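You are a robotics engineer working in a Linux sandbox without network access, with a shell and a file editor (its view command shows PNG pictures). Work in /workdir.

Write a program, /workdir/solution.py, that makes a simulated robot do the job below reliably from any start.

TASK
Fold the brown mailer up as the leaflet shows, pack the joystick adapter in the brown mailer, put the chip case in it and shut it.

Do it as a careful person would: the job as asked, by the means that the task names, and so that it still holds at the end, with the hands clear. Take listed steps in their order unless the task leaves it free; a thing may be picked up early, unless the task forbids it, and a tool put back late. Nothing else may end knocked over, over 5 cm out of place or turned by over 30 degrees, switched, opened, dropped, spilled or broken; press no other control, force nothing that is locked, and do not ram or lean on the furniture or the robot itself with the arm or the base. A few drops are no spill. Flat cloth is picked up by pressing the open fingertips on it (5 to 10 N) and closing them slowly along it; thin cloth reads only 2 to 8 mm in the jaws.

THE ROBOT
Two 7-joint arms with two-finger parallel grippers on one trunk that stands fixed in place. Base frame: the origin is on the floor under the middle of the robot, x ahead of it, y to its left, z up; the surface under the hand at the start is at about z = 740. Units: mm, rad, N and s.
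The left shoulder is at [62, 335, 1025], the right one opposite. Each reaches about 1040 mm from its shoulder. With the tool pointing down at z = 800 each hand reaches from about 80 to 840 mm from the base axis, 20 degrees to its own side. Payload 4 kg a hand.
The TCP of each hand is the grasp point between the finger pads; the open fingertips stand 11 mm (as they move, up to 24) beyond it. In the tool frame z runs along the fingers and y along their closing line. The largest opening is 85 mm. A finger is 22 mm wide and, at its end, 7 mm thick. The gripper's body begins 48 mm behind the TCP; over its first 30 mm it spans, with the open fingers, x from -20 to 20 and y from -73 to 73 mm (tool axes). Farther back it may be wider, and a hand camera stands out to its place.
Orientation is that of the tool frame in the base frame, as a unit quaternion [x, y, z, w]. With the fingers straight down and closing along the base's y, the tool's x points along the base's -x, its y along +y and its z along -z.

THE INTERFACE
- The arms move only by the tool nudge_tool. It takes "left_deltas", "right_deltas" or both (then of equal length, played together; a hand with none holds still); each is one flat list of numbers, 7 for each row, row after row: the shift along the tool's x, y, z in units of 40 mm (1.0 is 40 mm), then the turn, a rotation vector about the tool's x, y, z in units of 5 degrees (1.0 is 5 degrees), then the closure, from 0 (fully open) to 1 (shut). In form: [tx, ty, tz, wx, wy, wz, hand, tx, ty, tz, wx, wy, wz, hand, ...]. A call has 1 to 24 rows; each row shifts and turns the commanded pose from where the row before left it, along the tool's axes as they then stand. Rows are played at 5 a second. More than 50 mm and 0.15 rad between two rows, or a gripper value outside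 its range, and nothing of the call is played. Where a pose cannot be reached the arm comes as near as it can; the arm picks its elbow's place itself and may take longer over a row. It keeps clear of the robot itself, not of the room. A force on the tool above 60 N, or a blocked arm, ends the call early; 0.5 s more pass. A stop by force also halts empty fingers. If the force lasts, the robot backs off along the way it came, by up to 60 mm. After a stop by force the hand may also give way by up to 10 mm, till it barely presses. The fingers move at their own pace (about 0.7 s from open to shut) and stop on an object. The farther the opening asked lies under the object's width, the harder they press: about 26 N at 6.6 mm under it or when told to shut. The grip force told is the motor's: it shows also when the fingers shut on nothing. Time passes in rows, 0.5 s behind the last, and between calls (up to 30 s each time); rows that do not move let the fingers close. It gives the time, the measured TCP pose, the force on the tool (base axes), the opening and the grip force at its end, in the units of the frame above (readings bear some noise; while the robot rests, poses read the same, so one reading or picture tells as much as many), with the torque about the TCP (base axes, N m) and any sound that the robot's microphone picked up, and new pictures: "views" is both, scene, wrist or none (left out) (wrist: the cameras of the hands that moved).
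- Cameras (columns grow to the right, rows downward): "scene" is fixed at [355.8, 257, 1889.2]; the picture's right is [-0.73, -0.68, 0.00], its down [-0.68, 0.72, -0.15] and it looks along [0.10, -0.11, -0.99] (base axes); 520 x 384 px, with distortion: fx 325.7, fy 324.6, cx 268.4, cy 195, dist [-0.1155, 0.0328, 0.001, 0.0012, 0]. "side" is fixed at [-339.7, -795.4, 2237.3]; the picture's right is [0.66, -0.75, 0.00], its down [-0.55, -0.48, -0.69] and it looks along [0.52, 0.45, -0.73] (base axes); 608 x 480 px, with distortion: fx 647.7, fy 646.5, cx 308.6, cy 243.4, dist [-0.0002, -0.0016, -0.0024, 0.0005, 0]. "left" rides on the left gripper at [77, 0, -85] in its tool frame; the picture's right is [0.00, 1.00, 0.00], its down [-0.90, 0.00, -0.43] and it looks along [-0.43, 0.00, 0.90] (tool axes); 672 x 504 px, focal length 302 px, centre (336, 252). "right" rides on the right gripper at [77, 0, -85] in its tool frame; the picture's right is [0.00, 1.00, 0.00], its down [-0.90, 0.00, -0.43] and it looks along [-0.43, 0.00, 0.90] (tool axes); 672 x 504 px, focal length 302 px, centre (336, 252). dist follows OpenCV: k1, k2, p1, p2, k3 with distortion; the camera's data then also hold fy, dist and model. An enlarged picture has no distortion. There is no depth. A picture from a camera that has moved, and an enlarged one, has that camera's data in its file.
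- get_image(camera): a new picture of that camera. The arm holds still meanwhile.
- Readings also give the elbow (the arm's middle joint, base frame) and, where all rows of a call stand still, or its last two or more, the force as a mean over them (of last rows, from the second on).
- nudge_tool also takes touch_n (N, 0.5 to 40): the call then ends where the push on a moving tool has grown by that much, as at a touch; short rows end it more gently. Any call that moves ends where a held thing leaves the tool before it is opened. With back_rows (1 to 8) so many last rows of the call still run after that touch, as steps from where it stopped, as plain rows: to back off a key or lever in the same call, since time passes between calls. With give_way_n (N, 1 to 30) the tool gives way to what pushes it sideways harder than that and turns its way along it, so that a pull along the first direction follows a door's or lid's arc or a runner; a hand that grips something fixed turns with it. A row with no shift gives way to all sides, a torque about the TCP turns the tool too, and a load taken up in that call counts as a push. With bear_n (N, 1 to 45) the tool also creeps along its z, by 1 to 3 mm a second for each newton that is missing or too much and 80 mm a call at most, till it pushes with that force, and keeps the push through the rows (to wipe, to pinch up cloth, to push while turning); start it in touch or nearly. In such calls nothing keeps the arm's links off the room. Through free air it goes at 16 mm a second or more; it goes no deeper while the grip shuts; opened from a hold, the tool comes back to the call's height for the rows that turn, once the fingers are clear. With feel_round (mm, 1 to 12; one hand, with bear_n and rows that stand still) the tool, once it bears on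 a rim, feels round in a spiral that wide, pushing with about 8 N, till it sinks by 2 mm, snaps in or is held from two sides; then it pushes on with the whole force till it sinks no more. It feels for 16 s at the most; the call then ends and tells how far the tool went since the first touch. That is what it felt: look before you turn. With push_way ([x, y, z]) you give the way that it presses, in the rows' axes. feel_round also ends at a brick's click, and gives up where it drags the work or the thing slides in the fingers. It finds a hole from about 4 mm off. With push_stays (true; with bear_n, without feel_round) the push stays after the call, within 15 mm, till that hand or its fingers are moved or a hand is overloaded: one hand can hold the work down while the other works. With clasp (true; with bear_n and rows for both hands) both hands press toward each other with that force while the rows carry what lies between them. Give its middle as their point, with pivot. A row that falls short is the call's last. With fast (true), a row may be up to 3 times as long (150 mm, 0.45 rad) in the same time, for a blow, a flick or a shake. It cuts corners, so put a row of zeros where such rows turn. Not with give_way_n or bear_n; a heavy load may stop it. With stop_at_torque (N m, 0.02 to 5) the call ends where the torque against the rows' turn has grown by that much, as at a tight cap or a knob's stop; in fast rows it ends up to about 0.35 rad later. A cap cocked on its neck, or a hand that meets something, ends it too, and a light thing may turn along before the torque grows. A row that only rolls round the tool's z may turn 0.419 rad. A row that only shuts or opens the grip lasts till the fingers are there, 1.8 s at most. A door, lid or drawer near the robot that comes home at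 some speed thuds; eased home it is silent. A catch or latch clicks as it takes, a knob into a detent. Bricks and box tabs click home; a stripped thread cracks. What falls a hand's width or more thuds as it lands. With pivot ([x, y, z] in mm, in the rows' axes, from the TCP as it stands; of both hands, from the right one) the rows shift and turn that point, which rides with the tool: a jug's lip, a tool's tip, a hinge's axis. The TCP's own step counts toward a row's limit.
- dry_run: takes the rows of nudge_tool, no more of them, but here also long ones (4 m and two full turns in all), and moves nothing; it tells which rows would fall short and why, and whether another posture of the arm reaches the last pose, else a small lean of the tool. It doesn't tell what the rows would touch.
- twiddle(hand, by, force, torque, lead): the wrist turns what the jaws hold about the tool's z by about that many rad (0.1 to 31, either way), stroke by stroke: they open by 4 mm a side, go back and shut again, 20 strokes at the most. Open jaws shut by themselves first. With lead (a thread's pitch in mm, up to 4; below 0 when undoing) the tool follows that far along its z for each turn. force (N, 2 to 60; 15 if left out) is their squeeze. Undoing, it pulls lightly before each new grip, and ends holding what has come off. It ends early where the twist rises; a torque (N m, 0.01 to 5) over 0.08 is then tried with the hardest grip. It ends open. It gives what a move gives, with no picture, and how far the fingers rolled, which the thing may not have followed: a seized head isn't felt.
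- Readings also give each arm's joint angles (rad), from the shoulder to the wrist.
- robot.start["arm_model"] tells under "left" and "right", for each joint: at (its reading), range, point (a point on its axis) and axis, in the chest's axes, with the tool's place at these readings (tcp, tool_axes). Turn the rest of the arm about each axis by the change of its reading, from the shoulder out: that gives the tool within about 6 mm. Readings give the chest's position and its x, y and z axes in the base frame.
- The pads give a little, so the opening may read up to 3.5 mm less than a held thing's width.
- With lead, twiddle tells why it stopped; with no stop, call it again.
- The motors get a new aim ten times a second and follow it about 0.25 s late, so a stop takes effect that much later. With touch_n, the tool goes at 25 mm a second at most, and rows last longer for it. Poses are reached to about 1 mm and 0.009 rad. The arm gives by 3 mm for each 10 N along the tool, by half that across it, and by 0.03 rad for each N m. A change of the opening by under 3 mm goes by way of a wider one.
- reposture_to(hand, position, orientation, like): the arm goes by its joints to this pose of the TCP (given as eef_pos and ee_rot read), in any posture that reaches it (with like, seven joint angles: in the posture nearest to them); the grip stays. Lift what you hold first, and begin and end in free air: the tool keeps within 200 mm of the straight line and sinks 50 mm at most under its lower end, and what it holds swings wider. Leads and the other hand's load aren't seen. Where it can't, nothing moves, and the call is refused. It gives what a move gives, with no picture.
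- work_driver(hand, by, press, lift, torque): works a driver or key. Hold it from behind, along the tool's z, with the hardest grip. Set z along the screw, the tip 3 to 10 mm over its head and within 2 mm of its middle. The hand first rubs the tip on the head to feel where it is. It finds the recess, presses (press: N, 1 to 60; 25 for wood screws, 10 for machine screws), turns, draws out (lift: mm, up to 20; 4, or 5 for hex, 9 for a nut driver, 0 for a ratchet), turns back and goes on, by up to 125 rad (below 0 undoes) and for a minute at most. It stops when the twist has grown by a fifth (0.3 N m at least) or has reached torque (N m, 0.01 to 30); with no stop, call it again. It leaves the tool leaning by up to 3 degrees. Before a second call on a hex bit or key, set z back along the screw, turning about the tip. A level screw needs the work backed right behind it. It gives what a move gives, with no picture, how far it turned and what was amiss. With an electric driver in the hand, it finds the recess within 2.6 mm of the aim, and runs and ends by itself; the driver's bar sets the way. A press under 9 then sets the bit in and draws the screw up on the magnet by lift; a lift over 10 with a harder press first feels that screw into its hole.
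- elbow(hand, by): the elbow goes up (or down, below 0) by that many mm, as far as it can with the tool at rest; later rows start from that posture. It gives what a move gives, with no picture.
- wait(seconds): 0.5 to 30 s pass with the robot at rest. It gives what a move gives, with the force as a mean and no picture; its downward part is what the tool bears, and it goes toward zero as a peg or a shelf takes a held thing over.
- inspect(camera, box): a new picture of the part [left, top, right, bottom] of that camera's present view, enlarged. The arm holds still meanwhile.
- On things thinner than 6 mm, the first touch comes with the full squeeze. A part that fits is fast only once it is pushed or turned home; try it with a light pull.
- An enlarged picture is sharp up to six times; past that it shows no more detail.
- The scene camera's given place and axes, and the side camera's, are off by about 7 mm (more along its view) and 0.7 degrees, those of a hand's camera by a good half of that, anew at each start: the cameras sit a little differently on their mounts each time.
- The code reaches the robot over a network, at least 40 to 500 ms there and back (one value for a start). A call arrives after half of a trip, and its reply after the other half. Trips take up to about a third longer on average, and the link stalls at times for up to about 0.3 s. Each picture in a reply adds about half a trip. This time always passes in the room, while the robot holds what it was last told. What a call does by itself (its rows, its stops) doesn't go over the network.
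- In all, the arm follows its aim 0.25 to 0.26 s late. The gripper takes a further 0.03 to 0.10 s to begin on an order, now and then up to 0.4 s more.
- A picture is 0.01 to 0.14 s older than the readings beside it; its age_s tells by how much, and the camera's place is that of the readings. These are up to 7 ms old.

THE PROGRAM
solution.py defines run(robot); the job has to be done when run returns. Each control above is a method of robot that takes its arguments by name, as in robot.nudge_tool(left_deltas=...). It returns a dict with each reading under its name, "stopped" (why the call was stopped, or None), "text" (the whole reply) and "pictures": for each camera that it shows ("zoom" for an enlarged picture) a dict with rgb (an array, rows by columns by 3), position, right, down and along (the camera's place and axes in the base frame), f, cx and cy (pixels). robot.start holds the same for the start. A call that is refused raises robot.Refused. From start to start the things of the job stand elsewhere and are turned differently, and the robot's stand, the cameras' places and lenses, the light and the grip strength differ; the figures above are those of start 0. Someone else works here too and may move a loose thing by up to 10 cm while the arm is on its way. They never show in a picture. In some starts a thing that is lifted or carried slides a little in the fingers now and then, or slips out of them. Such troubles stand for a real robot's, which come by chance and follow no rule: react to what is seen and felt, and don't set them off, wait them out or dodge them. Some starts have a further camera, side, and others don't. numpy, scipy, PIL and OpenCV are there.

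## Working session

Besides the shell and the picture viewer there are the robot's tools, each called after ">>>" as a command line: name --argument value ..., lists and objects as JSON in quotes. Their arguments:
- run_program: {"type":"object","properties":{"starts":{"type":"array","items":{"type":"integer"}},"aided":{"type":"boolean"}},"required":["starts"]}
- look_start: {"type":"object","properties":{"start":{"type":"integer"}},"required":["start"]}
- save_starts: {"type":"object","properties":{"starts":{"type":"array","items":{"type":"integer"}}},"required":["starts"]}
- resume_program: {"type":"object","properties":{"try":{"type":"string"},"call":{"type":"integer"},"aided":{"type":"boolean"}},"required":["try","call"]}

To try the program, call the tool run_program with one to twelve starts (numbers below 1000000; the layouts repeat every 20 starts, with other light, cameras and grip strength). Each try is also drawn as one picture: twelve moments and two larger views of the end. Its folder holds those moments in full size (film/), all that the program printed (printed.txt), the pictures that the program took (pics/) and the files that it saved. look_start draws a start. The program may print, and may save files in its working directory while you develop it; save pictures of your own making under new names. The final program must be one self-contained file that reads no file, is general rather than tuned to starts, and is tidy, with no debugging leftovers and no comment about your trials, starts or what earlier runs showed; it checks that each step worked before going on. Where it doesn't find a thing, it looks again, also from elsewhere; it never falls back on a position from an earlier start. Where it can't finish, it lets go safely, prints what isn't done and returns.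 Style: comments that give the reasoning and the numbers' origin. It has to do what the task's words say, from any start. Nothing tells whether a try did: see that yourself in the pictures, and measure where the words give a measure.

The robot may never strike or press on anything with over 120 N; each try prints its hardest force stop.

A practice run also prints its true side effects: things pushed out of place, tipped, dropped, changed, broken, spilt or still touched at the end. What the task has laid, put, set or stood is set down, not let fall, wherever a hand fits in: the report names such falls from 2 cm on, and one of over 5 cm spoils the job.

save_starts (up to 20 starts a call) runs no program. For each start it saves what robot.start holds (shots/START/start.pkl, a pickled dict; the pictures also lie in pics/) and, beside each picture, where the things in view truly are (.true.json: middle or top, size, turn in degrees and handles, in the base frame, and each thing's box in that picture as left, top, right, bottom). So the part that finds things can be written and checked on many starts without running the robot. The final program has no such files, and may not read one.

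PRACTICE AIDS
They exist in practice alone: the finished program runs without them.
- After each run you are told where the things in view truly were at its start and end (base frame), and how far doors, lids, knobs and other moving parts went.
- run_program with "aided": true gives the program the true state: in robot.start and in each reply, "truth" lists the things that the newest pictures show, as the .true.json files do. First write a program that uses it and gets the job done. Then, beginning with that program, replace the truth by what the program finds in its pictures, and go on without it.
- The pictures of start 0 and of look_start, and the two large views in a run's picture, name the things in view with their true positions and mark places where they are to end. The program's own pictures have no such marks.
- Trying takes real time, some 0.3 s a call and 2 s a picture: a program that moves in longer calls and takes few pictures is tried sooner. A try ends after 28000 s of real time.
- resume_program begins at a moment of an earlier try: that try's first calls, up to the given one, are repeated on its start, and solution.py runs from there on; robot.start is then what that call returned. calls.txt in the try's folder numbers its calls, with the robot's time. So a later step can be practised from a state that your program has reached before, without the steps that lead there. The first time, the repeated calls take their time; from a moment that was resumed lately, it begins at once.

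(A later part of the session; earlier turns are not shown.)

```bash
cd /workdir; cat src/15_vision.py src/20_blank.py
```

```text
# ---------------------------------------------------------------- seeing
def gripper_lumps(pose):
    """The corners of a few convex lumps that enclose a hand, in the base frame."""
    half, tip = pose.width / 2, tip_reach(pose.width)

    def block(x, y, z):
        return [(a, b, c) for a in x for b in y for c in z]

    lumps = [block((-20, 20), (-41, 41), (-100, -50)), block((-56, 100), (-50, 50), (-330, -79))]
    for side in (1, -1):
        knuckle = block((-15, 15), (side * (half - 2), side * (half + 35)), (tip - 58, tip - 36))
        lumps.append(knuckle + block((-13, 13), (side * (half - 2), side * (half + 16)), (tip + 2,)))
        lumps.append(knuckle + block((-21, 21), (side * 6, side * 73), (-94, -58)))
    return [pose.tcp + np.array(lump) @ pose.axes.T for lump in lumps]


class Picture:
    """A camera's picture with its colours told apart. `red` and `yellow` are the logs of
    R/G and G/B, less those of the grey table, so that light and colour cast drop out."""

    def __init__(self, camera, data, grippers, mount=np.zeros(6)):
        self.camera = camera
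        self.given = np.array(data['position'], float), np.array([data[k] for k in ('right', 'down', 'along')], float)
        self.mounted(mount)
        self.focus, self.centre = vec(data['f'], data.get('fy', data['f'])), vec(data['cx'], data['cy']) - 0.5
        self.lens = data.get('dist', np.zeros(5))
        rgb = cv2.GaussianBlur(np.asarray(data['rgb'], np.float32), (0, 0), 0.8) + 4
        self.size = rgb.shape[:2]
        self.shown = np.ones(self.size, bool)
        for hand, pose in grippers.items():
            lumps = gripper_lumps(pose)
            if hand == camera:
                del lumps[1]           # the camera itself sits in this one
            self.shown &= ~self.cover(lumps)
        ratios = -np.diff(np.log(rgb), axis=2)
        greyish = self.shown & (rgb.max(2) < 254) & (rgb.min(2) > 50) & (abs(ratios - (0.02, 0.06)).max(2) < 0.13)
        white = np.median(ratios[greyish], 0) if greyish.any() else vec(0.02, 0.06)
        self.red, self.yellow = np.moveaxis(ratios - white, 2, 0).astype(np.float32)
        self.light = rgb.mean(2) / (np.median(rgb.mean(2)[greyish]) if greyish.any() else 150)
        # Card reads (0.17, 0.25), and deeper in shade; the adapter (0.07, 0.19); the floor is yellower still.
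        warmth = self.red + self.yellow
        self.card = self.shown & (abs(warmth - 0.48) < 0.23) & (abs(self.red - 0.75 * self.yellow + 0.01) < 0.05)
        self.plain = self.shown & (warmth < 0.22)
        self.brown = rgb[..., 0] - rgb[..., 2] * np.exp(white.sum())      # grows evenly with a pixel's share of card
        self.table = self.shown & (np.hypot(self.red, self.yellow) < 0.11) & (self.light > 0.45)

    def mounted(self, mount):
        """Corrects the given place by a shift (mm) and a turn (degrees) in the camera's own axes."""
        position, axes = self.given
        self.position = position + mount[:3] @ axes
        self.axes = Rotation.from_rotvec(np.radians(mount[3:])).as_matrix() @ axes

    def project(self, points):
        """Pixels (column, row); not a number for what is behind the camera or far out of view."""
        x, y, depth = np.moveaxis((points - self.position) @ self.axes.T, -1, 0)
        depth = np.where(depth > 0.15 * np.hypot(x, y), depth, np.nan)
        x, y = x / depth, y / depth
        k1, k2, p1, p2, _ = self.lens
        r2 = x * x + y * y
        radial = 1 + k1 * r2 + k2 * r2 * r2
        return self.centre + self.focus * np.stack([x * radial + 2 * p1 * x * y + p2 * (r2 + 2 * x * x),
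                                                    y * radial + 2 * p2 * x * y + p1 * (r2 + 2 * y * y)], -1)

    def cover(self, lumps):
        """The pixels that these convex lumps fill."""
        mask = np.zeros(self.size, np.uint8)
        for lump in lumps:
            pixels = self.project(lump.reshape(-1, 3))
            pixels = np.clip(pixels[np.isfinite(pixels[:, 0])], -9000, 9000)
            if len(pixels) > 2:
                cv2.fillConvexPoly(mask, cv2.convexHull(np.round(pixels * 4).astype(np.int32)), 1, shift=2)
        return mask > 0

    @staticmethod
    def sample(layer, pixels):
        """A layer's values at a table of pixels; 0 outside the picture."""
        pixels = np.nan_to_num(pixels, nan=-9).astype(np.float32)
        return cv2.remap(layer.astype(np.float32), pixels, None, cv2.INTER_LINEAR)

    def from_above(self, layer, height=0.0):
        """A layer as a map of the table (rows GRID_X, columns GRID_Y), true for things at `height`."""
        return self.sample(layer, self.project(GRID + (TABLE + height) * UP))

    def outline(self, box, reach):
        """Pairs the points on the outline that `box` would show with the nearest step from
        card to background, up to `reach` pixels across that outline. Returns which points
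        found one, the outward directions, the steps' pixels, and how many looked for one."""
        rims = box.rims()
        points, ways = (np.concatenate(part) for part in zip(*rims))
        model = self.cover([lump for lump, _ in rims])
        faces = self.project(points)
        along = self.project(points[:, 0] + ways) - faces[:, 0]
        normal = along[:, ::-1] * (1, -1) / np.linalg.norm(along, axis=1, keepdims=True)
        index, outward, pixel = [], [], []
        for way in (normal, -normal):
            face = (((faces[:, 1] - faces[:, 0]) * way).sum(1) > 0).astype(int)
            spot = faces[np.arange(len(face)), face]
            probe = spot[:, None] + way[:, None] * vec(-4, 2, 5)[:, None]
            inside, shown = self.sample(model, probe) > 0.5, self.sample(self.shown, probe) > 0.9
            keep = np.flatnonzero(inside[:, 0] & ~inside[:, 1:].any(1) & shown.all(1))
            index.append(2 * keep + face[keep])
            outward.append(way[keep])
            pixel.append(spot[keep])
        index, outward, pixel = map(np.concatenate, (index, outward, pixel))
        if not len(index):
            return index, outward, pixel, 0
        steps = np.arange(-reach - 4, reach + 5)
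        probe = pixel[:, None] + outward[:, None] * steps[:, None]
        card, plain = self.sample(self.card, probe) > 0.5, self.sample(self.plain, probe) > 0.5
        brown = self.sample(self.brown, probe)
        falls = card[:, :-8] & card[:, 1:-7] & plain[:, 8:]
        middle = (brown[:, 2:-6] + brown[:, 7:-1]) / 2
        before, after = brown[:, 4:-4] - middle, brown[:, 5:-3] - middle
        falls &= (before >= 0) & (after < 0)
        offsets = np.where(falls, steps[4:-4] + before / np.maximum(before - after, 1e-6), np.inf)
        offset = offsets[np.arange(len(index)), abs(offsets).argmin(1)]
        found = np.isfinite(offset)
        return index[found], outward[found], pixel[found] + outward[found] * offset[found, None], len(index)

    def mismatch(self, box):
        """How many pixels near the mailer contradict this shape of it."""
        model = self.cover([lump for lump, _ in box.rims()])
        return np.count_nonzero(model & self.plain) + np.count_nonzero(self.card & ~model)


GRID_STEP = 2.5
GRID_X, GRID_Y = np.arange(100, 1000, GRID_STEP), np.arange(-750, 750, GRID_STEP)
GRID = np.stack(np.meshgrid(GRID_X, GRID_Y, [0.0], indexing='ij'), -1)[:, :, 0]
HAND_MOUNT = vec(4, 4, 10, 0.4, 0.4, 0.4)      # how far a hand camera may sit off its given place; a fixed one twice that


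def fit_mailer(pictures, box, hinges=(), mounts=None, reaches=(24, 24, 12, 6, 3, 3)):
    """Fits the mailer's place, the folds named in `hinges`, and with `mounts` the cameras'
    mounts too, to its outline in the pictures. Returns the mailer and the share of the
    outline that lies where it should."""
    cameras = sorted({picture.camera for picture in pictures}) if mounts is not None else []
    start = np.r_[box.x, box.y, box.yaw, [box.folds[name] for name in hinges], np.zeros(6 * len(cameras))]
    spread = np.r_[30, 30, 10, [10] * len(hinges), np.outer([1 if c in HANDS else 2 for c in cameras], HAND_MOUNT).ravel()]

    def shape(state):
        for camera, mount in zip(cameras, state[3 + len(hinges):].reshape(-1, 6)):
            mounts[camera] = mount
            for picture in pictures:
                if picture.camera == camera:
                    picture.mounted(mount)
        return Mailer(*state[:3], {**box.folds, **dict(zip(hinges, state[3:]))})

    def misses(state, pairs):
        points = np.concatenate([lump for lump, _ in shape(state).rims()]).reshape(-1, 3)
        return np.concatenate([((picture.project(points[index]) - pixel) * outward).sum(1)
                               for picture, (index, outward, pixel, _) in zip(pictures, pairs)])

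    state = start.copy()
    for reach in reaches:
        now = shape(state)
        pairs = [picture.outline(now, reach) for picture in pictures]
        miss = misses(state, pairs)
        slopes = np.column_stack([(misses(state + 0.01 * step, pairs) - miss) * 100 for step in np.diag(spread)])
        change = np.zeros(len(state))
        for scale in np.geomspace(reach, max(reach / 6, 0.7), 5):
            # Neighbouring points err alike, so each counts as if it were good to 2 pixels only.
            weight = 0.25 / (1 + ((miss + slopes @ change) / scale) ** 2) ** 2
            change = -np.linalg.solve(slopes.T @ (slopes * weight[:, None]) + np.eye(len(state)),
                                      slopes.T @ (weight * miss) + (state - start) / spread)
        state += change * spread
    good = np.count_nonzero(abs(misses(state, pairs)) < 2)
    return shape(state), good / max(sum(pair[3] for pair in pairs), 40)


def search_mailer(pictures, box, span, turning):
    """The places within `span` mm and `turning` degrees of `box` at which its panels cover
    the most card and the least background, best first."""
    rims = [lump[:, 1] for lump, _ in box.rims()]
    points = box.into(np.vstack([0.85 * lump[::5] + 0.15 * lump.mean(0) for lump in rims]))
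    evidence = [cv2.blur(picture.card - picture.plain.astype(np.float32), (5, 5)) for picture in pictures]

    def scores(places):
        c, s = cos(places[:, 2:]), sin(places[:, 2:])
        spots = np.stack([places[:, :1] + c * points[:, 0] - s * points[:, 1],
                          places[:, 1:2] + s * points[:, 0] + c * points[:, 1], TABLE + points[:, 2] + 0 * c], -1)
        return sum(picture.sample(layer, picture.project(spots)).sum(1) for picture, layer in zip(pictures, evidence))

    def lattice(*ranges):
        return np.stack(np.meshgrid(*ranges), -1).reshape(-1, 3)

    shifts, step = np.arange(-span, span + 1, 25), vec(25, 25, 12)
    places = vec(box.x, box.y, box.yaw) + lattice(shifts, shifts, np.arange(-turning, turning + 1, 12))
    places = places[np.argsort(-np.concatenate([scores(part) for part in np.array_split(places, 20)]))[:12]]
    for _ in range(3):
        step /= 2
        around = places[:, None] + step * lattice(*[(-1, 0, 1)] * 3)
        places = around[np.arange(len(places)), scores(around.reshape(-1, 3)).reshape(len(places), -1).argmax(1)]
    found = []
    for place in places[np.argsort(-scores(places))]:
        if not any(other.near(Frame(*place), 25, 10) for other in found):
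            found.append(Mailer(*place, box.folds))
    return found[:3]


def find_edge(pictures):
    """The x of the table's near edge, which runs across the robot's front: table begins
    there, after floor or the dark stand. None if too little of it is in view."""
    votes = 0
    for picture in pictures:
        table = picture.from_above(picture.table) > 0.5
        other = picture.from_above(picture.shown & ~picture.table & ((picture.yellow > 0.2) | (picture.light < 0.45))) > 0.5
        begins = other[:-16] & other[6:-10] & table[10:-6] & table[16:]
        votes = votes + begins[:, abs(GRID_Y) < 500].sum(1) * (2 if picture.camera in HANDS else 1)
    votes = np.convolve(votes, (1, 2, 3, 2, 1), 'same') / 9 * GRID_STEP
    return GRID_X[votes.argmax() + 8] if votes.max() > 200 else None


def find_item(pictures, item, edge, tolerance=12):
    """The place of the patch that has the item's colour and comes nearest to its size, with
    the bearing of its short side; None if none is within `tolerance`. A map made for half
    the item's height shows its top and its foot equally far off, so the middle is true."""
    best = None
    for picture in pictures:
        patch = picture.from_above(picture.shown & item.colour(picture.red, picture.yellow), item.height / 2) > 0.5
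        patch = (patch & (GRID_X > edge - 30)[:, None]).astype(np.uint8)
        _, labels, stats, _ = cv2.connectedComponentsWithStats(patch)
        patch &= stats[labels, cv2.CC_STAT_AREA] > 8
        # The label parts the colour; closing the gap makes one patch of it.
        closed = cv2.morphologyEx(patch, cv2.MORPH_CLOSE, cv2.getStructuringElement(cv2.MORPH_ELLIPSE, (19, 19)))
        for contour in cv2.findContours(closed, cv2.RETR_EXTERNAL, cv2.CHAIN_APPROX_NONE)[0]:
            corners = cv2.boxPoints(cv2.minAreaRect(contour))[:, ::-1] * GRID_STEP + (GRID_X[0], GRID_Y[0])
            short, long = sorted((corners[1] - corners[0], corners[2] - corners[1]), key=np.linalg.norm)
            sizes = vec(np.linalg.norm(short), np.linalg.norm(long)) + GRID_STEP
            middle = corners.mean(0)
            slant = (middle - picture.position[:2]) / (picture.position[2] - TABLE)
            flanks = item.height * abs(np.array([short, long]) @ slant) / sizes
            error = abs(sizes - flanks - (item.width, item.length)).max()
            if error < tolerance:
                best, tolerance = Frame(*middle, np.degrees(np.arctan2(short[1], short[0]))), error
    return best


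def find_room(pictures, side, edge):
    """A spot to put a thing aside: on bare table, near its edge, and beyond the 290 mm
    that the blank sweeps round the work place."""
    taken = np.any([picture.from_above(picture.shown & (np.hypot(picture.red, picture.yellow) > 0.25)) > 0.5
                    for picture in pictures], 0) & (GRID_X > edge + 15)[:, None]
    room = cv2.distanceTransform((~taken).astype(np.uint8), cv2.DIST_L2, 5) * GRID_STEP
    x, y = GRID[..., 0], side * GRID[..., 1]
    cost = np.hypot(x - max(edge + 55, 340), y - 365) + 3 * np.maximum(70 - room, 0)
    cost[(x < max(edge + 50, 320)) | (y < 350)] = np.inf
    return Frame(*GRID.reshape(-1, 3)[cost.argmin(), :2], -90)


def mismatch(pictures, box):
    return sum(picture.mismatch(box) for picture in pictures)


def find_mailer(pictures, box, unsure=(), span=0):
    """The mailer, sought at `box` and then up to `span` mm round it; None if its outline
    is not there. The hinges in `unsure` may stand at any angle."""
    def refine(guess):
        guess, share = fit_mailer(pictures, guess, guess.loose())
        for name in 2 * list(unsure):
            other = min((guess.folded({name: angle}) for angle in range(-30, 136, 15)), key=lambda b: mismatch(pictures, b))
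            if mismatch(pictures, other) < mismatch(pictures, guess) - 300:        # more than blurred edges account for
                guess, share = fit_mailer(pictures, other, other.loose())
        return guess, share

    fits = [refine(box)]
    if fits[0][1] < 0.65 and span:
        fits += [refine(guess) for guess in search_mailer(pictures, box, span, 48)]
    best, share = min(fits, key=lambda fit: mismatch(pictures, fit[0]))
    return best if share > 0.45 else None


class Eyes:
    """Takes pictures, and knows how the cameras really sit on their mounts."""

    # x, y and camera bearing of the left hand; the right one mirrors it. Together they see the whole table.
    LOOKOUTS = ((500, 190, 40), (520, 180, -110), (600, 230, -35))

    def __init__(self, arms):
        self.arms, self.mounts = arms, {}

    def picture(self, camera, data=None):
        data = data or self.arms.robot.get_image(camera=camera)['pictures'][camera]
        grippers = {hand: self.arms.pose(hand) for hand in HANDS}
        return Picture(camera, data, grippers, self.mounts.get(camera, np.zeros(6)))

    def pictures(self, *cameras):
        return [self.picture(camera) for camera in cameras]

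    def look_around(self, sides=(1, -1)):
        """Pictures from one lookout after another, high over everything on the table."""
        hands = [HAND_OF[side] for side in sides]
        for x, y, camera in self.LOOKOUTS:
            self.arms.travel({hand: self.arms.transit(hand, ROOM.pose((x, side * y, 320), attitude(side * camera), OPEN), 300)
                              for side, hand in zip(sides, hands)})
            yield self.pictures(*hands, 'scene')

    def find_blank(self, pictures):
        """The flat blank, anywhere on the table. Its known outline also corrects the cameras' mounts."""
        for guess in search_mailer(pictures, Mailer(550, 50, 0), 350, 180):
            mounts = {}
            box, share = fit_mailer(pictures, guess, mounts=mounts)
            if share > 0.7:
                self.mounts.update(mounts)
                return box
        return None


# ---------------------------------------------------------------- the flat blank
NOOK = (141.5, 57.5)   # the inside corner between an ear and a side wall
WORK_YAW = -180.0      # lid to the right: there both hands can lean as far as the long walls need


def work_place(edge):
    """Where the long walls are folded: the nooks on the table, the rest short of the leaflet."""
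    return Frame(np.clip(450, edge + 170, edge + 200), -10, WORK_YAW)


def farthest(edge, yaw):
    """How far ahead the blank may lie: the leaflet stands at the back of the table, 440 mm behind its edge."""
    return edge + 425 - (OUTLINE @ (cos(yaw), -sin(yaw))).max()


def peg(box, nook, roll, clear=0.3, height=-2.0):
    """The outer finger of the open jaws standing in one of the four nooks, its pad on the
    ear's edge and its side on the side wall's. A lean of 4 degrees keeps the other
    finger off the card. It is aimed under the table top, or it might pass over the card."""
    axes = attitude(90 * roll, 90 - 90 * nook[0], 4)
    return box.pose((*(nook * (NOOK + vec(0, 11) + clear)), height), axes, OPEN, np.sign(axes[0, 1]) * nook[0])


def pegs_fit(box, nook, edge):
    """Whether the left hand can stand on the table in this nook and the right one opposite."""
    left, right = (box.out((*(side * nook * (121, 69)), 0))[:2] for side in (1, -1))
    spans = [np.linalg.norm(spot - SHOULDER[hand]) for hand, spot in zip(HANDS, (left, right))]
    nearest = box.x - abs((box.axes @ (*(nook * (145, 69)), 0))[0])
    return (left[1] - right[1] > 25 and nearest > max(edge + 15, 235)
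            and 270 < min(spans) and max(spans) < 700)


def slide_route(box, nook, edge):
    """Places of the blank for as long as this hold lasts: straight to the middle of the
    table, then round, the way that does not swing the lid over the robot."""
    goal, yaw = work_place(edge), wrap(box.yaw + 90) - 90
    route = [Frame(box.x, box.y, yaw)]
    for angle in np.linspace(yaw, goal.yaw, int(abs(yaw - goal.yaw) / 5) + 2):
        places = [Frame(x, goal.y, angle) for x in np.arange(farthest(edge, angle), edge + 65, -5)]
        places = [place for place in places if pegs_fit(place, nook, edge)]
        if not places or not pegs_fit(box, nook, edge):
            break
        route.append(min(places, key=lambda place: abs(place.x - goal.x)))
    return route


def best_nook(box, edge):
    """The route that gets the blank farthest round, and the left hand's nook for it."""
    goal = work_place(edge)
    routes = [(slide_route(box, vec(u, v), edge), vec(u, v)) for u in (-1, 1) for v in (-1, 1)]
    route, nook = min(routes, key=lambda r: (len(r[0]) < 2, abs(r[0][-1].yaw - goal.yaw), abs(r[0][-1].x - goal.x)))
    if len(route) < 2:
        raise Trouble('the blank lies out of reach')
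    return route, nook


def slide_blank(arms, eyes, box, edge):
    """Cages the blank between two fingers in opposite nooks and carries it toward the
    work place. Returns where it should be then."""
    route, nook = best_nook(box, edge)
    first, last = route[0], route[-1]
    middle = (first.yaw + last.yaw) / 2
    nooks = dict(zip(HANDS, (nook, -nook)))
    # Each wrist is rolled so that it passes its easiest angle halfway through the turn.
    roll = {hand: 1 if abs(wrap(middle + 90 - EASY_ROLL[hand])) < 90 else -1 for hand in HANDS}
    bearing = {hand: EASY_ROLL[hand] + wrap(middle + 90 * roll[hand] - EASY_ROLL[hand]) + first.yaw - middle
               for hand in HANDS}

    def pegs(place, *how, rows=None):
        return {hand: peg(place, nooks[hand], roll[hand], *how).shifted(rows=rows) for hand in HANDS}

    arms.travel({hand: arms.transit(hand, pose, 130, bearing[hand]) for hand, pose in pegs(first, 9, 90).items()})
    for hand in HANDS:
        arms.set_elbow(hand, 40)
    # Someone may have moved it meanwhile.
    seen = find_mailer(eyes.pictures(*HANDS), box, span=125)
    if seen is None:
        raise Setback('the blank is not under the hands')
    if not seen.near(first, 30, 8):
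        return seen
    first = Frame(seen.x, seen.y, first.yaw + wrap(seen.yaw - first.yaw))
    steps = [pegs(first, 9, 40), pegs(first, 9, 8), pegs(first, 9, rows=3), pegs(first, rows=3)]
    for before, place in zip([first] + route[1:], route[1:] + [last]):
        steps.append(pegs(place, rows=int(np.hypot(place.x - before.x, place.y - before.y) / 20) + 1))
    steps += [pegs(last, 5, rows=2), pegs(last, 5, 40, rows=2), pegs(last, 5, 170)]
    arms.move({hand: [step[hand] for step in steps] for hand in HANDS})
    return box.at(last)


# ---------------------------------------------------------------- the long walls (step 2 of the leaflet)
OVERFOLD = 152.0       # a crease held for 12 s keeps six tenths of its fold, so this leaves a wall upright


def hold_floor(arms, hand, box, spot, axes, height, force=25):
    """A path that pins the blank with the shut fingertips. The aim lies under the card by
    what the arm gives at that force, so the hold lasts while the other hand works."""
    sag = abs(axes[2, 0]) * 11 + abs(axes[2, 1]) * 5     # the lowest corner of the leaning tips
    touch = box.pose((*spot, CARD + sag), axes, 0)
    above = touch.shifted(10 * UP)
    return arms.transit(hand, above, height) + [above, touch.shifted(rows=2), touch.pressing(-force * UP, rows=3)]


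def panel_point(side, across, angle, radius, clear=0.0):
    """A point `clear` behind the outer face of the front (side -1) or back (+1) wall."""
    off = CARD / 2 + clear
    return vec(across, side * (WALL_V + radius * cos(angle) + off * sin(angle)),
               CARD / 2 + radius * sin(angle) - off * cos(angle))


def kink_flap(arms, hand, box, side, across, hinge, length):
    """Gives a flat flap a lasting kink, so that a finger fits under its edge: the outer pad
    bears on the edge, and friction carries the edge up by 32 degrees, of which 10 stay.
    The crease resists with about 4.5 N. If the push is gone at the top, the pad has slipped."""
    axes, width = attitude(180, 90 * side, 7), 40
    pad, way = np.sign(axes[1, 1] * side), list(axes.T @ vec(0, -side, 0))

    def at(point, rows=None):
        return box.pose(point, axes, width, pad, rows)

    edge = vec(across, side * (hinge + length + 4), -1.5)
    for force in (13, 16, 19):
        arms.move({hand: [at(edge + 9 * UP), at(edge, 3), at(edge, 1)]})
        arms.move({hand: [at(edge, 12)]}, bear_n=force, push_way=way)
        first = box.into(arms.aim[hand].tip + arms.aim[hand].axes[:, 1] * pad * width / 2)
        arc = [at(first + length * vec(0, side * (cos(a) - 1), sin(a)), 1) for a in np.linspace(3.2, 32, 10)]
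        arms.move({hand: arc + arc[-1:] * 2}, bear_n=force, push_way=way)
        held = side * (arms.force(hand) @ box.axes[:, 1]) > 0.4 * force
        arms.move({hand: [at(edge + vec(0, side * 12, 33))]})
        if held:
            return
    raise Setback('the edge of the flap slips off the finger')


def wedge_under(box, side, across, reach, width):
    """A path that slides the leaning outer pad under a kinked edge at `reach`."""
    axes = attitude(180, 90 * side, 45)
    pad = np.sign(axes[1, 1] * side)
    return [box.pose((across, side * (reach + out), up), axes, width, pad, rows)
            for out, up, rows in ((12, 20, None), (12, 4.5, 2), (-8, 4.5, 3))]


def set_crease(arms, hand, box, side, goal):
    """Makes up for what the arm gives short of `goal`, and stays there while the crease sets."""
    normal = box.axes @ vec(0, side * sin(OVERFOLD), -cos(OVERFOLD))
    for _ in range(3):
        lag = normal * (normal @ (goal.tip - arms.pose(hand).tip))
        if np.linalg.norm(lag) < 1.2 or np.linalg.norm(arms.force(hand)) > 35:
            break
        aim = arms.aim[hand].shifted(1.3 * lag, rows=2)
        arms.move({hand: [aim, aim]})
    arms.wait(12)


def raise_lid(arms, box):
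    """Swings back wall and lid up as one, by the lid's far end, so that they stay half raised."""
    holder, hand = 'left', 'right'
    length, wedge = LID_END - WALL_V, wedge_under(box, 1, 0, LID_END, 60)
    if box.folds['back'] < 8:
        hover = box.pose((0, LID_END - 16, 30), attitude(180, 90, 7), 40)
        arms.move({holder: hold_floor(arms, holder, box, (0, 165), attitude(-90, -90, 30), 60),
                   hand: arms.transit(hand, hover, 60)})
        arms.press(holder, 28)
        kink_flap(arms, hand, box, 1, 0, LID_V + LID, LID_END - LID_V - LID)
        arms.move({holder: [arms.aim[holder].shifted(35 * UP)], hand: wedge[:1]})
    else:
        arms.go(hand, wedge[0], 260)
    # The holder leans well away, since the lid comes down toward it.
    arms.move({holder: hold_floor(arms, holder, box, (0, -35), attitude(-90, -90, 40), 25)})
    arms.press(holder, 28)
    pad = np.sign(attitude(180)[1, 1])
    path = [box.pose(panel_point(1, 0, a, length - np.interp(a, (0, 20), (12, 30))),
                     attitude(180, 90, np.interp(a, (50, 115), (45, 0))),
                     np.interp(a, (55, 75), (60, 35)), pad, 2 if a < 30 else None)
            for a in [4, 9] + list(range(15, 116, 10))]
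    arms.move({hand: wedge[1:] + path[:4]})
    arms.move({hand: path[4:] + path[-1:]})
    # Back with the panel till it rests, then off its end.
    arms.move({hand: path[-2:4:-1] + [box.pose(panel_point(1, 0, 45, length + 25), attitude(180, 90, 50), 35, pad)]})


def crease_back_wall(arms, box):
    hand = 'right'

    def at(angle, radius=45, lean=28, out=0):
        clear = 11 * abs(cos(angle + lean - 90))       # the tips' upper corner touches
        return box.pose(panel_point(1, 0, angle, radius, clear + out), attitude(90, 90, lean), 0)

    # The shut tips slide down the rising lid to the wall; the lean keeps the gripper's body off it.
    way = [(50, 195, 45), (60, 180, 45), (70, 150, 42), (80, 125, 36), (90, 100, 28), (100, 80, 22),
           (110, 60, 20), (125, 45, 20), (135, 45, 24), (140,), (145,), (149,), (OVERFOLD,), (OVERFOLD,)]
    arms.move({hand: [box.pose((0, 250, 170), attitude(135, 90, 45), 0), at(*way[0], out=25)]})
    arms.move({hand: [at(*step) for step in way]}, step=15)
    set_crease(arms, hand, box, 1, at(OVERFOLD))
    arms.move({hand: [at(a) for a in (145, 135, 120, 105, 90)] + [at(90, out=25)]}, step=15)
    arms.move({hand: [arms.aim[hand].shifted(box.axes @ vec(0, 30, 200))]})


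def fold_front_wall(arms, box):
    holder, hand, across = 'right', 'left', -12        # beside the thumb notch
    arms.go(hand, box.pose((across, -WALL_V - WALL - 10, 40), attitude(180, -90, 7), 40), 50)
    arms.set_elbow(hand, 120)
    # The holder leans along the box, out of the worker's way, and comes down clear of the lid.
    axes = attitude(-90, 0, 38)
    arms.go(holder, box.pose((5, -5, 30), axes, 0), 265)
    arms.move({holder: hold_floor(arms, holder, box, (5, 14), axes, 10)})
    arms.press(holder, 28)
    if box.folds['front'] < 8:
        kink_flap(arms, hand, box, -1, across, WALL_V, WALL)
    axes = attitude(180, -90, 45)
    path = [box.pose(panel_point(-1, across, a, 47), axes, np.interp(a, (45, 55), (40, 26)), np.sign(-axes[1, 1]))
            for a in list(range(20, 141, 10)) + [145, 149, OVERFOLD, OVERFOLD]]
    arms.move({hand: wedge_under(box, -1, across, WALL_V + WALL, 40) + path[:3]})
    arms.move({hand: path[3:]})
    set_crease(arms, hand, box, -1, path[-1])
    arms.move({hand: path[-3:5:-1] + [path[6].shifted(40 * UP - box.axes @ vec(0, 30, 0))]})
    arms.move({holder: [arms.aim[holder].shifted(box.axes @ vec(0, -25, 90))]})
```

```bash
cd /workdir; cat src/35_sides.py src/50_items.py src/60_lid.py
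```

```text
# ---------------------------------------------------------------- the ends (steps 3 to 5)
# From here on the lid is toward the robot, which keeps the wrists off their stops. The
# left hand works on the end at +u (side 1), the right hand on that at -u (side -1).
GRIP_U = 45.0          # where a hand pinches the front wall, on its own side


def end_place(edge, y):
    return Frame(np.clip(480, edge + 80, edge + 240), y, 90)


def outward(side, lean, swing=0):
    """Tool axes leaning out over one end of the box, with the camera away from the lid;
    `swing` turns the whole toward the front."""
    return attitude(-90 - side * swing, 90 - side * (90 + swing), lean)


def rest_pose(box, side):
    """Off the box's end and before its front, where the camera sees the feet of both walls."""
    return box.pose((side * 190, -70, 130), outward(side, 20), 0)


def high_pose(box, side):
    """Where the camera sees the lid from its side."""
    return box.pose((side * 180, 20, 250), outward(side, 20), OPEN)


def grip_pose(box, side, width, height=28, rows=None):
    """At the front wall, with the camera outward to leave room for the other hand."""
    return box.pose((side * GRIP_U, -WALL_V, height), attitude(90 - 90 * side), width, rows=rows)


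def take_wall(arms, box, side):
    hand = HAND_OF[side]
    arms.go(hand, grip_pose(box, side, 34, 80), 110)
    arms.move({hand: [grip_pose(box, side, 34, rows=3), grip_pose(box, side, 34), grip_pose(box, side, 0),
                      grip_pose(box, side, 0, rows=3)]})


def let_go(arms, box, side):
    """Off the front wall and out to the hand's own side."""
    arms.move({HAND_OF[side]: [grip_pose(box, side, 30, rows=1), grip_pose(box, side, 30, rows=2),
                               grip_pose(box, side, 30, 90), rest_pose(box, side)]})


def carry(arms, box, side, goal):
    """Drags the box over the table by its front wall. Returns whether that is still in the jaws."""
    turned = wrap(goal.yaw - box.yaw)
    count = int(max(abs(turned) / 6, np.hypot(goal.x - box.x, goal.y - box.y) / 20)) + 1
    places = [Frame(box.x + (goal.x - box.x) * s, box.y + (goal.y - box.y) * s, box.yaw + turned * s)
              for s in np.arange(1, count + 1) / count]
    path = [grip_pose(place, side, 0, 29) for place in places] + [grip_pose(goal, side, 0, rows=2)]
    return arms.move({HAND_OF[side]: path}, carrying=True) and pinches_card(arms, side)


def pinches_card(arms, side):
    return abs(arms.pose(HAND_OF[side]).width - CARD) < 1.8


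def ear_pose(box, side, end, angle, out=0, up=0):
    """The shut tips behind the front (end -1) or back (+1) ear. At the back they lean far
    out to pass under the lid's wing, and push low, since nothing holds that wall upright."""
    if end > 0:
        late = np.interp(angle, (60, 140), (0, 1))
        axes, height, radius = outward(side, 45 + 10 * late, 12 * late), 14 + 6 * late, 42 - 4 * late
    else:
        axes, height, radius = outward(side, 35), 30, 36
    along, normal = vec(side * cos(angle), -end * sin(angle), 0), vec(side * sin(angle), end * cos(angle), 0)
    tips = 11 * abs(normal @ axes[:, 0]) + 5 * abs(normal @ axes[:, 1])
    point = vec(side * EAR_U, end * WALL_V, height + up) + along * radius + normal * (CARD / 2 + tips + out)
    return box.pose(point, axes, 0)


def fold_ear(arms, box, side, end):
    """A quick fold keeps a little over half its angle; the back wall gives, so its ear needs more."""
    hand, fold = HAND_OF[side], 172 if end > 0 else 165
    start = ear_pose(box, side, end, -30, 20)
    path = [ear_pose(box, side, end, a) for a in list(range(-30, fold - 10, 12)) + [fold - 5, fold]]
    arms.go(hand, start.shifted(box.axes @ vec(side * 55, 0, 30)), 50)
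    arms.move({hand: [start] + path + [path[-1].shifted(rows=4)]})
    arms.move({hand: path[-3:9:-2] + [ear_pose(box, side, end, 85, 10), ear_pose(box, side, end, 85, 75, 30)]})


def right_back_wall(arms, box, side, further=0):
    """Folding its ears leaves the back wall leaning out; a push on the lid's wing stands it up."""
    def at(u, v, rows=None):
        return box.pose((side * u, v, 128), outward(side, 45), 0, rows=rows)

    arms.travel({HAND_OF[side]: [at(175, 0), at(175, 135)]})
    arms.move({HAND_OF[side]: [at(108, 135), at(108, 95), at(108, 68 - further, 4), at(108, 68 - further, 2),
                               at(108, 85), at(175, 85)]})


FOOT, TOP = vec(93.3, CARD / 2), vec(88, 62.5)       # a side wall's hinges, as (distance from the middle, height)


def end_pose(box, side, point, lean, width, finger=1, rows=None):
    """The end of the outer (finger 1) or inner (-1) pad, or the middle (0), at `point` of the box's long section."""
    axes = outward(side, lean)
    return box.pose((side * point[0], 0, point[1]), axes, width, finger * side * np.sign(axes[0, 1]), rows)


def behind(hinge, angle, radius):
    """The point on the outer face of a panel that stands at `angle` on `hinge`."""
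    return hinge + radius * vec(cos(angle), sin(angle)) + CARD / 2 * vec(sin(angle), -cos(angle))


def raise_side(arms, box, side):
    """Raises one end of the blank against the ears and creases it over their top."""
    hand, holder = HAND_OF[side], HAND_OF[-side]

    def at(*where, **how):
        return end_pose(box, side, *where, **how)

    # The holder tips the blank about its far end, so that a finger fits under the near one.
    far_end = 95 if box.folds['outer', -side] > 45 else 219
    grip = arms.aim[holder]
    tip, pivot = turn(box.axes[:, 1], -side * np.degrees(23 / (219 + far_end))), box.out((-side * far_end, 0, 0))
    arms.go(hand, at((236, 25), 45, 50), 50)
    arms.move({holder: [Pose(pivot + tip @ (grip.tip - pivot), tip @ grip.axes, 0, 3)]})
    arms.move({hand: [at((236, 8), 45, 50, rows=2), at((206, 8), 45, 50, rows=3),
                      at(behind(FOOT, 12, 106), 45, 50, rows=2)]})
    up = [at(behind(FOOT, a, 106), 45, np.interp(a, (50, 70), (50, 30))) for a in range(20, 91, 10)]
    over = [at(behind(TOP, a, 44), np.interp(a, (120, 200), (45, 25)), 30) for a in range(105, 201, 12)]
    arms.move({hand: up + over + over[-1:], holder: [grip.shifted(rows=3)]})
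    arms.move({hand: over[-2:3:-1] + [at((75, 112), 45, 30), at((120, 118), 48, 30), at((160, 125), 48, 30)]})


def roll_side(arms, box, side):
    """Rolls the raised end down inside: the inner finger pushes, and the outer one follows to prop the outer wall."""
    hand = HAND_OF[side]
    path = [end_pose(box, side, point, 48, 60, -1) for point in ((165, 100), (150, 92), (125, 98), (100, 102), (75, 100))]
    for angle, radius, height in ((140, 45, 48), (160, 45, 44), (180, 45, 40), (195, 44, 36), (210, 43, 33),
                                  (225, 41, 31), (238, 38, 31)):
        outer = vec(95.5, height)
        span = behind(TOP, angle, radius) - outer
        path.append(end_pose(box, side, outer, np.degrees(np.arctan2(span[1], -span[0])), np.linalg.norm(span), rows=2))
    arms.travel({hand: path[:1]})
    arms.move({hand: path[1:8]}, step=15)
    arms.move({hand: path[8:]})


def lock_side(arms, box, side):
    """Squeezes the double wall and drags its two tabs into their slots. Returns whether both clicked."""
    hand, before = HAND_OF[side], arms.clicks

    def hold(point, lean, width, rows):
        """Goes there in so many rows, and gives the fingers two more."""
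        return [end_pose(box, side, point, lean, width, 0, count) for count in (rows, 2)]

    for attempt in range(3):
        arms.move({hand: hold((84, 32), -4, 25, 2)})
        arms.move({hand: hold((86, 33), -4, 0, 2)})
        # The tabs must ride up on the floor; where they jam, a lean takes the pad's friction off them.
        if arms.pose(hand).width > 12:
            arms.move({hand: hold((88, 35), 12, 0, 4)})
        arms.move({hand: hold((90, 33), 0, 0, 3)})
        # An eased grip slides down the outer wall and drags the inner one along.
        eased = max(arms.pose(hand).width - 3 - attempt, 3.5)
        arms.move({hand: hold((90, 33), 0, eased, 1) + hold((90, 12), 0, eased, 8)})
        if arms.clicks >= before + 2:
            break
    arms.move({hand: hold((90, 24), 0, 30, 1) + [end_pose(box, side, (90, 95), 0, 30, 0, 3)]})
    return arms.clicks >= before + 2


# ---------------------------------------------------------------- the contents
class Item:
    """A thing to pack: its size, and a test for its colour on a picture's `red` and `yellow`."""

    def __init__(self, name, width, length, height, colour):
        self.name, self.width, self.length, self.height, self.colour = name, width, length, height, colour

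    def on_its_side(self):
        return Item(self.name, self.height, self.length, self.width, self.colour)


ADAPTER = Item('joystick adapter', 42, 73, 17,        # tan; its grey plug does not count
               lambda red, yellow: (abs(yellow - 0.19) < 0.06) & (abs(red - 0.69 * yellow + 0.065) < 0.038))
CHIP_CASE = Item('chip case', 38, 76, 16,             # pink
                 lambda red, yellow: red - 0.69 * np.maximum(yellow, 0) > 0.13)
GRASP = 29.5           # TCP over an item's underside: the pads then hold its upper 10 mm
LOW = 22.0             # items are carried low where they can be, so that a slip does no harm


def holds_item(arms, hand):
    return arms.aim[hand].width == 0 and arms.pose(hand).width > 12


def holding(frame, spot, axes, width, rows=None):
    """The hand round an item whose underside has its middle at `spot`."""
    return frame.pose(spot + axes[:, 2] * (tip_reach(width) - GRASP), axes, width, rows=rows)


def way_in(hand, place):
    """The shift that brings an item to where the upright hand can take it: within 680 mm
    of the shoulder, and a hand's breadth from the wall at the table's left end."""
    away = vec(place.x, min(place.y, 380)) - SHOULDER[hand]
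    return SHOULDER[hand] + away * min(1, 680 / np.linalg.norm(away)) - (place.x, place.y)


def item_axes(hand, place):
    """Fingers down and closing across the item, in the roll that suits the wrist. At an
    item too far out the hand leans inward, with its camera on that side."""
    shift = way_in(hand, place)
    if np.linalg.norm(shift) > 1:
        return attitude(1.7 * EASY_ROLL[hand], np.degrees(np.arctan2(shift[1], shift[0])), 22)
    return attitude(EASY_ROLL[hand] + wrap(2 * (place.yaw + 90 - EASY_ROLL[hand])) / 2)


def draw_in(arms, hand, item, place):
    """Presses the shut fingertips on the item and draws it inward; the rubber grips
    better than the table. Returns where it should be then."""
    shift, axes = way_in(hand, place), item_axes(hand, place)
    shift = vec(*shift, 0) * (1 + 45 / np.linalg.norm(shift))
    touch = ROOM.pose((place.x, place.y, item.height + 3), axes, 0)
    arms.move({hand: [touch.shifted(25 * UP, rows=4), touch.shifted(rows=3), touch.pressing(-12 * UP, rows=2)]})
    arms.press(hand, 12)
    end = arms.aim[hand].shifted(shift)
    arms.move({hand: [end, end.shifted(rows=2), end.shifted(15 * UP, rows=2), end.shifted(50 * UP)]}, step=12)
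    return Frame(place.x + shift[0], place.y + shift[1], place.yaw)


def grasp(arms, hand, place):
    """Returns whether the item is in the jaws, lifted a little."""
    camera = Arms.split(arms.aim[hand].axes)[0]
    axes = attitude(camera + wrap(2 * (place.yaw + 90 - camera)) / 2)

    def at(height, width, rows=None):
        return holding(ROOM, vec(place.x, place.y, height), axes, width, rows)

    arms.move({hand: [at(25, 70), at(4, 70, 2), at(0, 70, 2), at(0, 0, 1), at(0, 0, 4)]})
    if 12 < arms.pose(hand).width < 48 and arms.move({hand: [at(LOW, 0, 3)]}, carrying=True) and holds_item(arms, hand):
        return True
    arms.move({hand: [arms.aim[hand].shifted(width=70, rows=3), at(45, 70)]})
    return False


def set_down(arms, hand, frame, spot, axes):
    """Lowers the item till it touches, since it may have slid in the fingers, and lets go.
    Returns whether it was still held at the bottom."""
    width = arms.pose(hand).width + 5
    arms.move({hand: [holding(frame, spot - 5 * UP, axes, 0)]}, step=2, carrying=True, touch_n=2.5)
    held = holds_item(arms, hand)
    here = frame.into(arms.pose(hand).tcp + GRASP * frame.axes @ axes[:, 2])
    here[2] = max(here[2], spot[2])
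    arms.move({hand: [holding(frame, here, axes, 0, 1), holding(frame, here, axes, width, 1),
                      holding(frame, here, axes, width, 2), holding(frame, here - 85 * axes[:, 2], axes, width, 5)]})
    return held


def put_aside(arms, side, spot):
    """Carries the held item toward the table's edge first and then along it, which keeps it off the clothes."""
    hand, axes = HAND_OF[side], attitude(spot.yaw + 90)
    corner = vec(spot.x, side * max(side * arms.aim[hand].tip[1], 200), LOW)
    path = arms.transit(hand, holding(ROOM, corner, axes, 0), 0)
    path += [holding(ROOM, vec(spot.x, spot.y, height), axes, 0) for height in (LOW, 12)]
    return (arms.move({hand: path}, carrying=True) and holds_item(arms, hand)
            and set_down(arms, hand, ROOM, vec(spot.x, spot.y, 0), axes))


def lay_in(arms, box, side):
    """Lays the held item across the box, 30 mm to the hand's own side of the middle: the
    knuckles then just clear the side wall, helped by a lean, and the fingers the other item.
    Returns whether the item was still held at the bottom."""
    hand, axes = HAND_OF[side], attitude(-90, 90 + 90 * side, 4)

    def at(u, v, height, rows=None):
        return holding(box, vec(side * u, v, height), axes, 0, rows)

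    path = arms.transit(hand, at(185, -22, LOW), 0) + [at(170, -22, 85), at(24, -20, 85), at(24, 0, 68, 2),
                                                      at(26, 2, 28, 3), at(30, 2, 22, 2), at(30, 2, 22, 1)]
    laid = (arms.move({hand: path}, carrying=True) and holds_item(arms, hand)
            and set_down(arms, hand, box, vec(side * 30, 2, CARD), axes))
    if laid:
        arms.move({hand: [holding(box, vec(side * 40, -25, 95), axes, arms.aim[hand].width)]})
    return laid


# ---------------------------------------------------------------- the lid (steps 6 and 7)
ALONG = vec(1, 0, 0)


def elevation_of(box):
    """The lid's angle over the box's opening; shut, it is 0."""
    return 180 - box.folds['back'] - box.folds['lid']


def lid_point(elevation, across, reach, inside=0.0, back=90):
    """A point `reach` up the lid and `inside` off its inner face, with the back wall at the angle `back`."""
    hinge = vec(across, WALL_V, CARD / 2) + (LID_V - WALL_V) * vec(0, cos(back), sin(back))
    return hinge + turn(ALONG, -elevation) @ vec(0, -reach, -inside)


def crease_tuck(arms, box):
    """Pinches the tuck flap from its end and rolls it about its hinge. It is left to spring
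    back to about 55 degrees, as its spring against the front wall holds the lid shut."""
    hand, upright, now, fold = 'left', elevation_of(box), box.folds['tuck'], 110

    def at(angle, width, across=64, rows=None):
        roll = turn(ALONG, angle + 90 - upright)
        point = lid_point(upright, across, LID, back=box.folds['back']) + roll @ vec(0, 0, 26)
        return box.pose(point, roll @ attitude(0, 0, 90), width, rows=rows)

    arms.go(hand, at(now, 60, 175), 150)
    arms.set_elbow(hand, 60)
    arms.move({hand: [at(now, 60, 90), at(now, 60, rows=2), at(now, 0, rows=1), at(now, 0, rows=3)]})
    if not pinches_card(arms, 1):
        raise Setback('the tuck flap is not in the jaws')
    arms.move({hand: [at(a, 0) for a in np.linspace(now, fold, 14)] + [at(fold, 0, rows=2)]})
    arms.move({hand: [at(a, 0) for a in np.linspace(fold, 55, 8)] + [at(55, 30, rows=1), at(55, 30, rows=2), at(55, 30, 175)]})


def wing_pose(box, side, angle, out=0):
    """The shut tips behind a wing, low down, where the push does not bend the lid back."""
    axes, upright = outward(side, 62, np.interp(angle, (60, 140), (0, 12))), elevation_of(box)
    tilt = turn(ALONG, 90 - upright)
    along, normal = tilt @ vec(side * cos(angle), -sin(angle), 0), tilt @ vec(side * sin(angle), cos(angle), 0)
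    tips = 11 * abs(normal @ axes[:, 0]) + 5 * abs(normal @ axes[:, 1])
    root = lid_point(upright, side * WING_U, 42, back=box.folds['back'])
    return box.pose(root + along * 38 + normal * (CARD / 2 + tips + out), axes, 0)


def crease_wing(arms, box, side):
    """Folds a wing almost flat onto the lid, from where it springs back to a right angle."""
    hand, fold = HAND_OF[side], 172
    start = wing_pose(box, side, -10, 20)
    path = [wing_pose(box, side, a) for a in list(range(-10, fold - 10, 12)) + [fold - 5, fold]]
    arms.go(hand, start.shifted(box.axes @ vec(side * 55, 0, 20)), 120)
    arms.move({hand: [start] + path[:9]})
    arms.move({hand: path[9:] + [path[-1].shifted(rows=12)]})
    arms.move({hand: path[-3:8:-2] + [wing_pose(box, side, 85, 10), wing_pose(box, side, 85, 75).shifted(20 * UP)]})


def steady_pose(box, side, up=0):
    """The open fingertips on top of a side wall, outside the way of the lid and its wing."""
    bearing = 90 - 90 * side
    return box.pose((side * 97, 0, 63.5 + up), attitude(bearing, bearing, 30), 50)


def straddle(box, side, elevation, tuck, width=None, lean=None, rows=None):
    """Jaws astride the lid's ridge: one pad's end on the lid, the other on the tuck flap.
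    Width and lean follow from those two points unless they are given."""
    on_lid = lid_point(elevation, side * 30, LID - 31, -CARD / 2)
    on_tuck = lid_point(elevation, side * 30, LID) + turn(ALONG, tuck - elevation) @ vec(0, -28, CARD / 2)
    span = on_lid - on_tuck
    lean = np.degrees(np.arctan2(-span[2], span[1])) if lean is None else lean
    axes = attitude(90 + 90 * side, 90, lean)
    return box.pose(on_lid, axes, np.linalg.norm(span) if width is None else width, np.sign(axes[1, 1]), rows)


def shut_lid(arms, box, side):
    """Lowers the lid with one finger, bends the tuck flap in with the other till its edge
    is behind the front wall, and presses the lid home."""
    hand, holder = HAND_OF[side], HAND_OF[-side]

    def at(*where, **how):
        return straddle(box, side, *where, **how)

    def lowering(elevation):
        return at(elevation, tuck, OPEN, np.interp(elevation, (55, 80), (40, 22)))

    tuck, top = min(box.folds['tuck'], 57), max(elevation_of(box) + 11, 50)
    arms.go(holder, steady_pose(box, -side, 25).shifted(box.axes @ vec(-side * 25, 0, 0)), 90)
    arms.move({holder: [steady_pose(box, -side, 8), steady_pose(box, -side).shifted(rows=2),
                        steady_pose(box, -side).pressing(-22 * UP, rows=3)]})
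    arms.press(holder, 18)
    start = lowering(top)
    arms.go(hand, start.shifted(-75 * start.axes[:, 2]), 250)
    arms.move({hand: [lowering(e) for e in np.linspace(top, 50, int((top - 50) / 5) + 1)]}, step=15)
    arms.move({hand: [at(50, tuck, 53, 40, rows=3), at(50, tuck, rows=3), at(46, 76, rows=2), at(42, 92, rows=2),
                      at(38, 106, rows=2), at(35, 119, rows=2), at(35, 119, rows=1)]})
    narrow = at(35, 119).width
    arms.move({hand: [at(28, 119, narrow, -26, rows=2), at(22, 119, narrow, -28, rows=2), at(22, 119, narrow, -28, rows=1)]})
    arms.move({hand: [at(21, 0, 70, -15, rows=4)] + [at(e, 0, 70, -15, rows=2) for e in (15, 10, 5, -1, -4)]})
    # The hinge's crease loses some of its spring while the lid is held down.
    arms.press(hand, 7)
    arms.wait(6)
    arms.move({hand: [arms.aim[hand].shifted(70 * UP, rows=6)], holder: [arms.aim[holder].shifted(30 * UP, rows=3)]})
```

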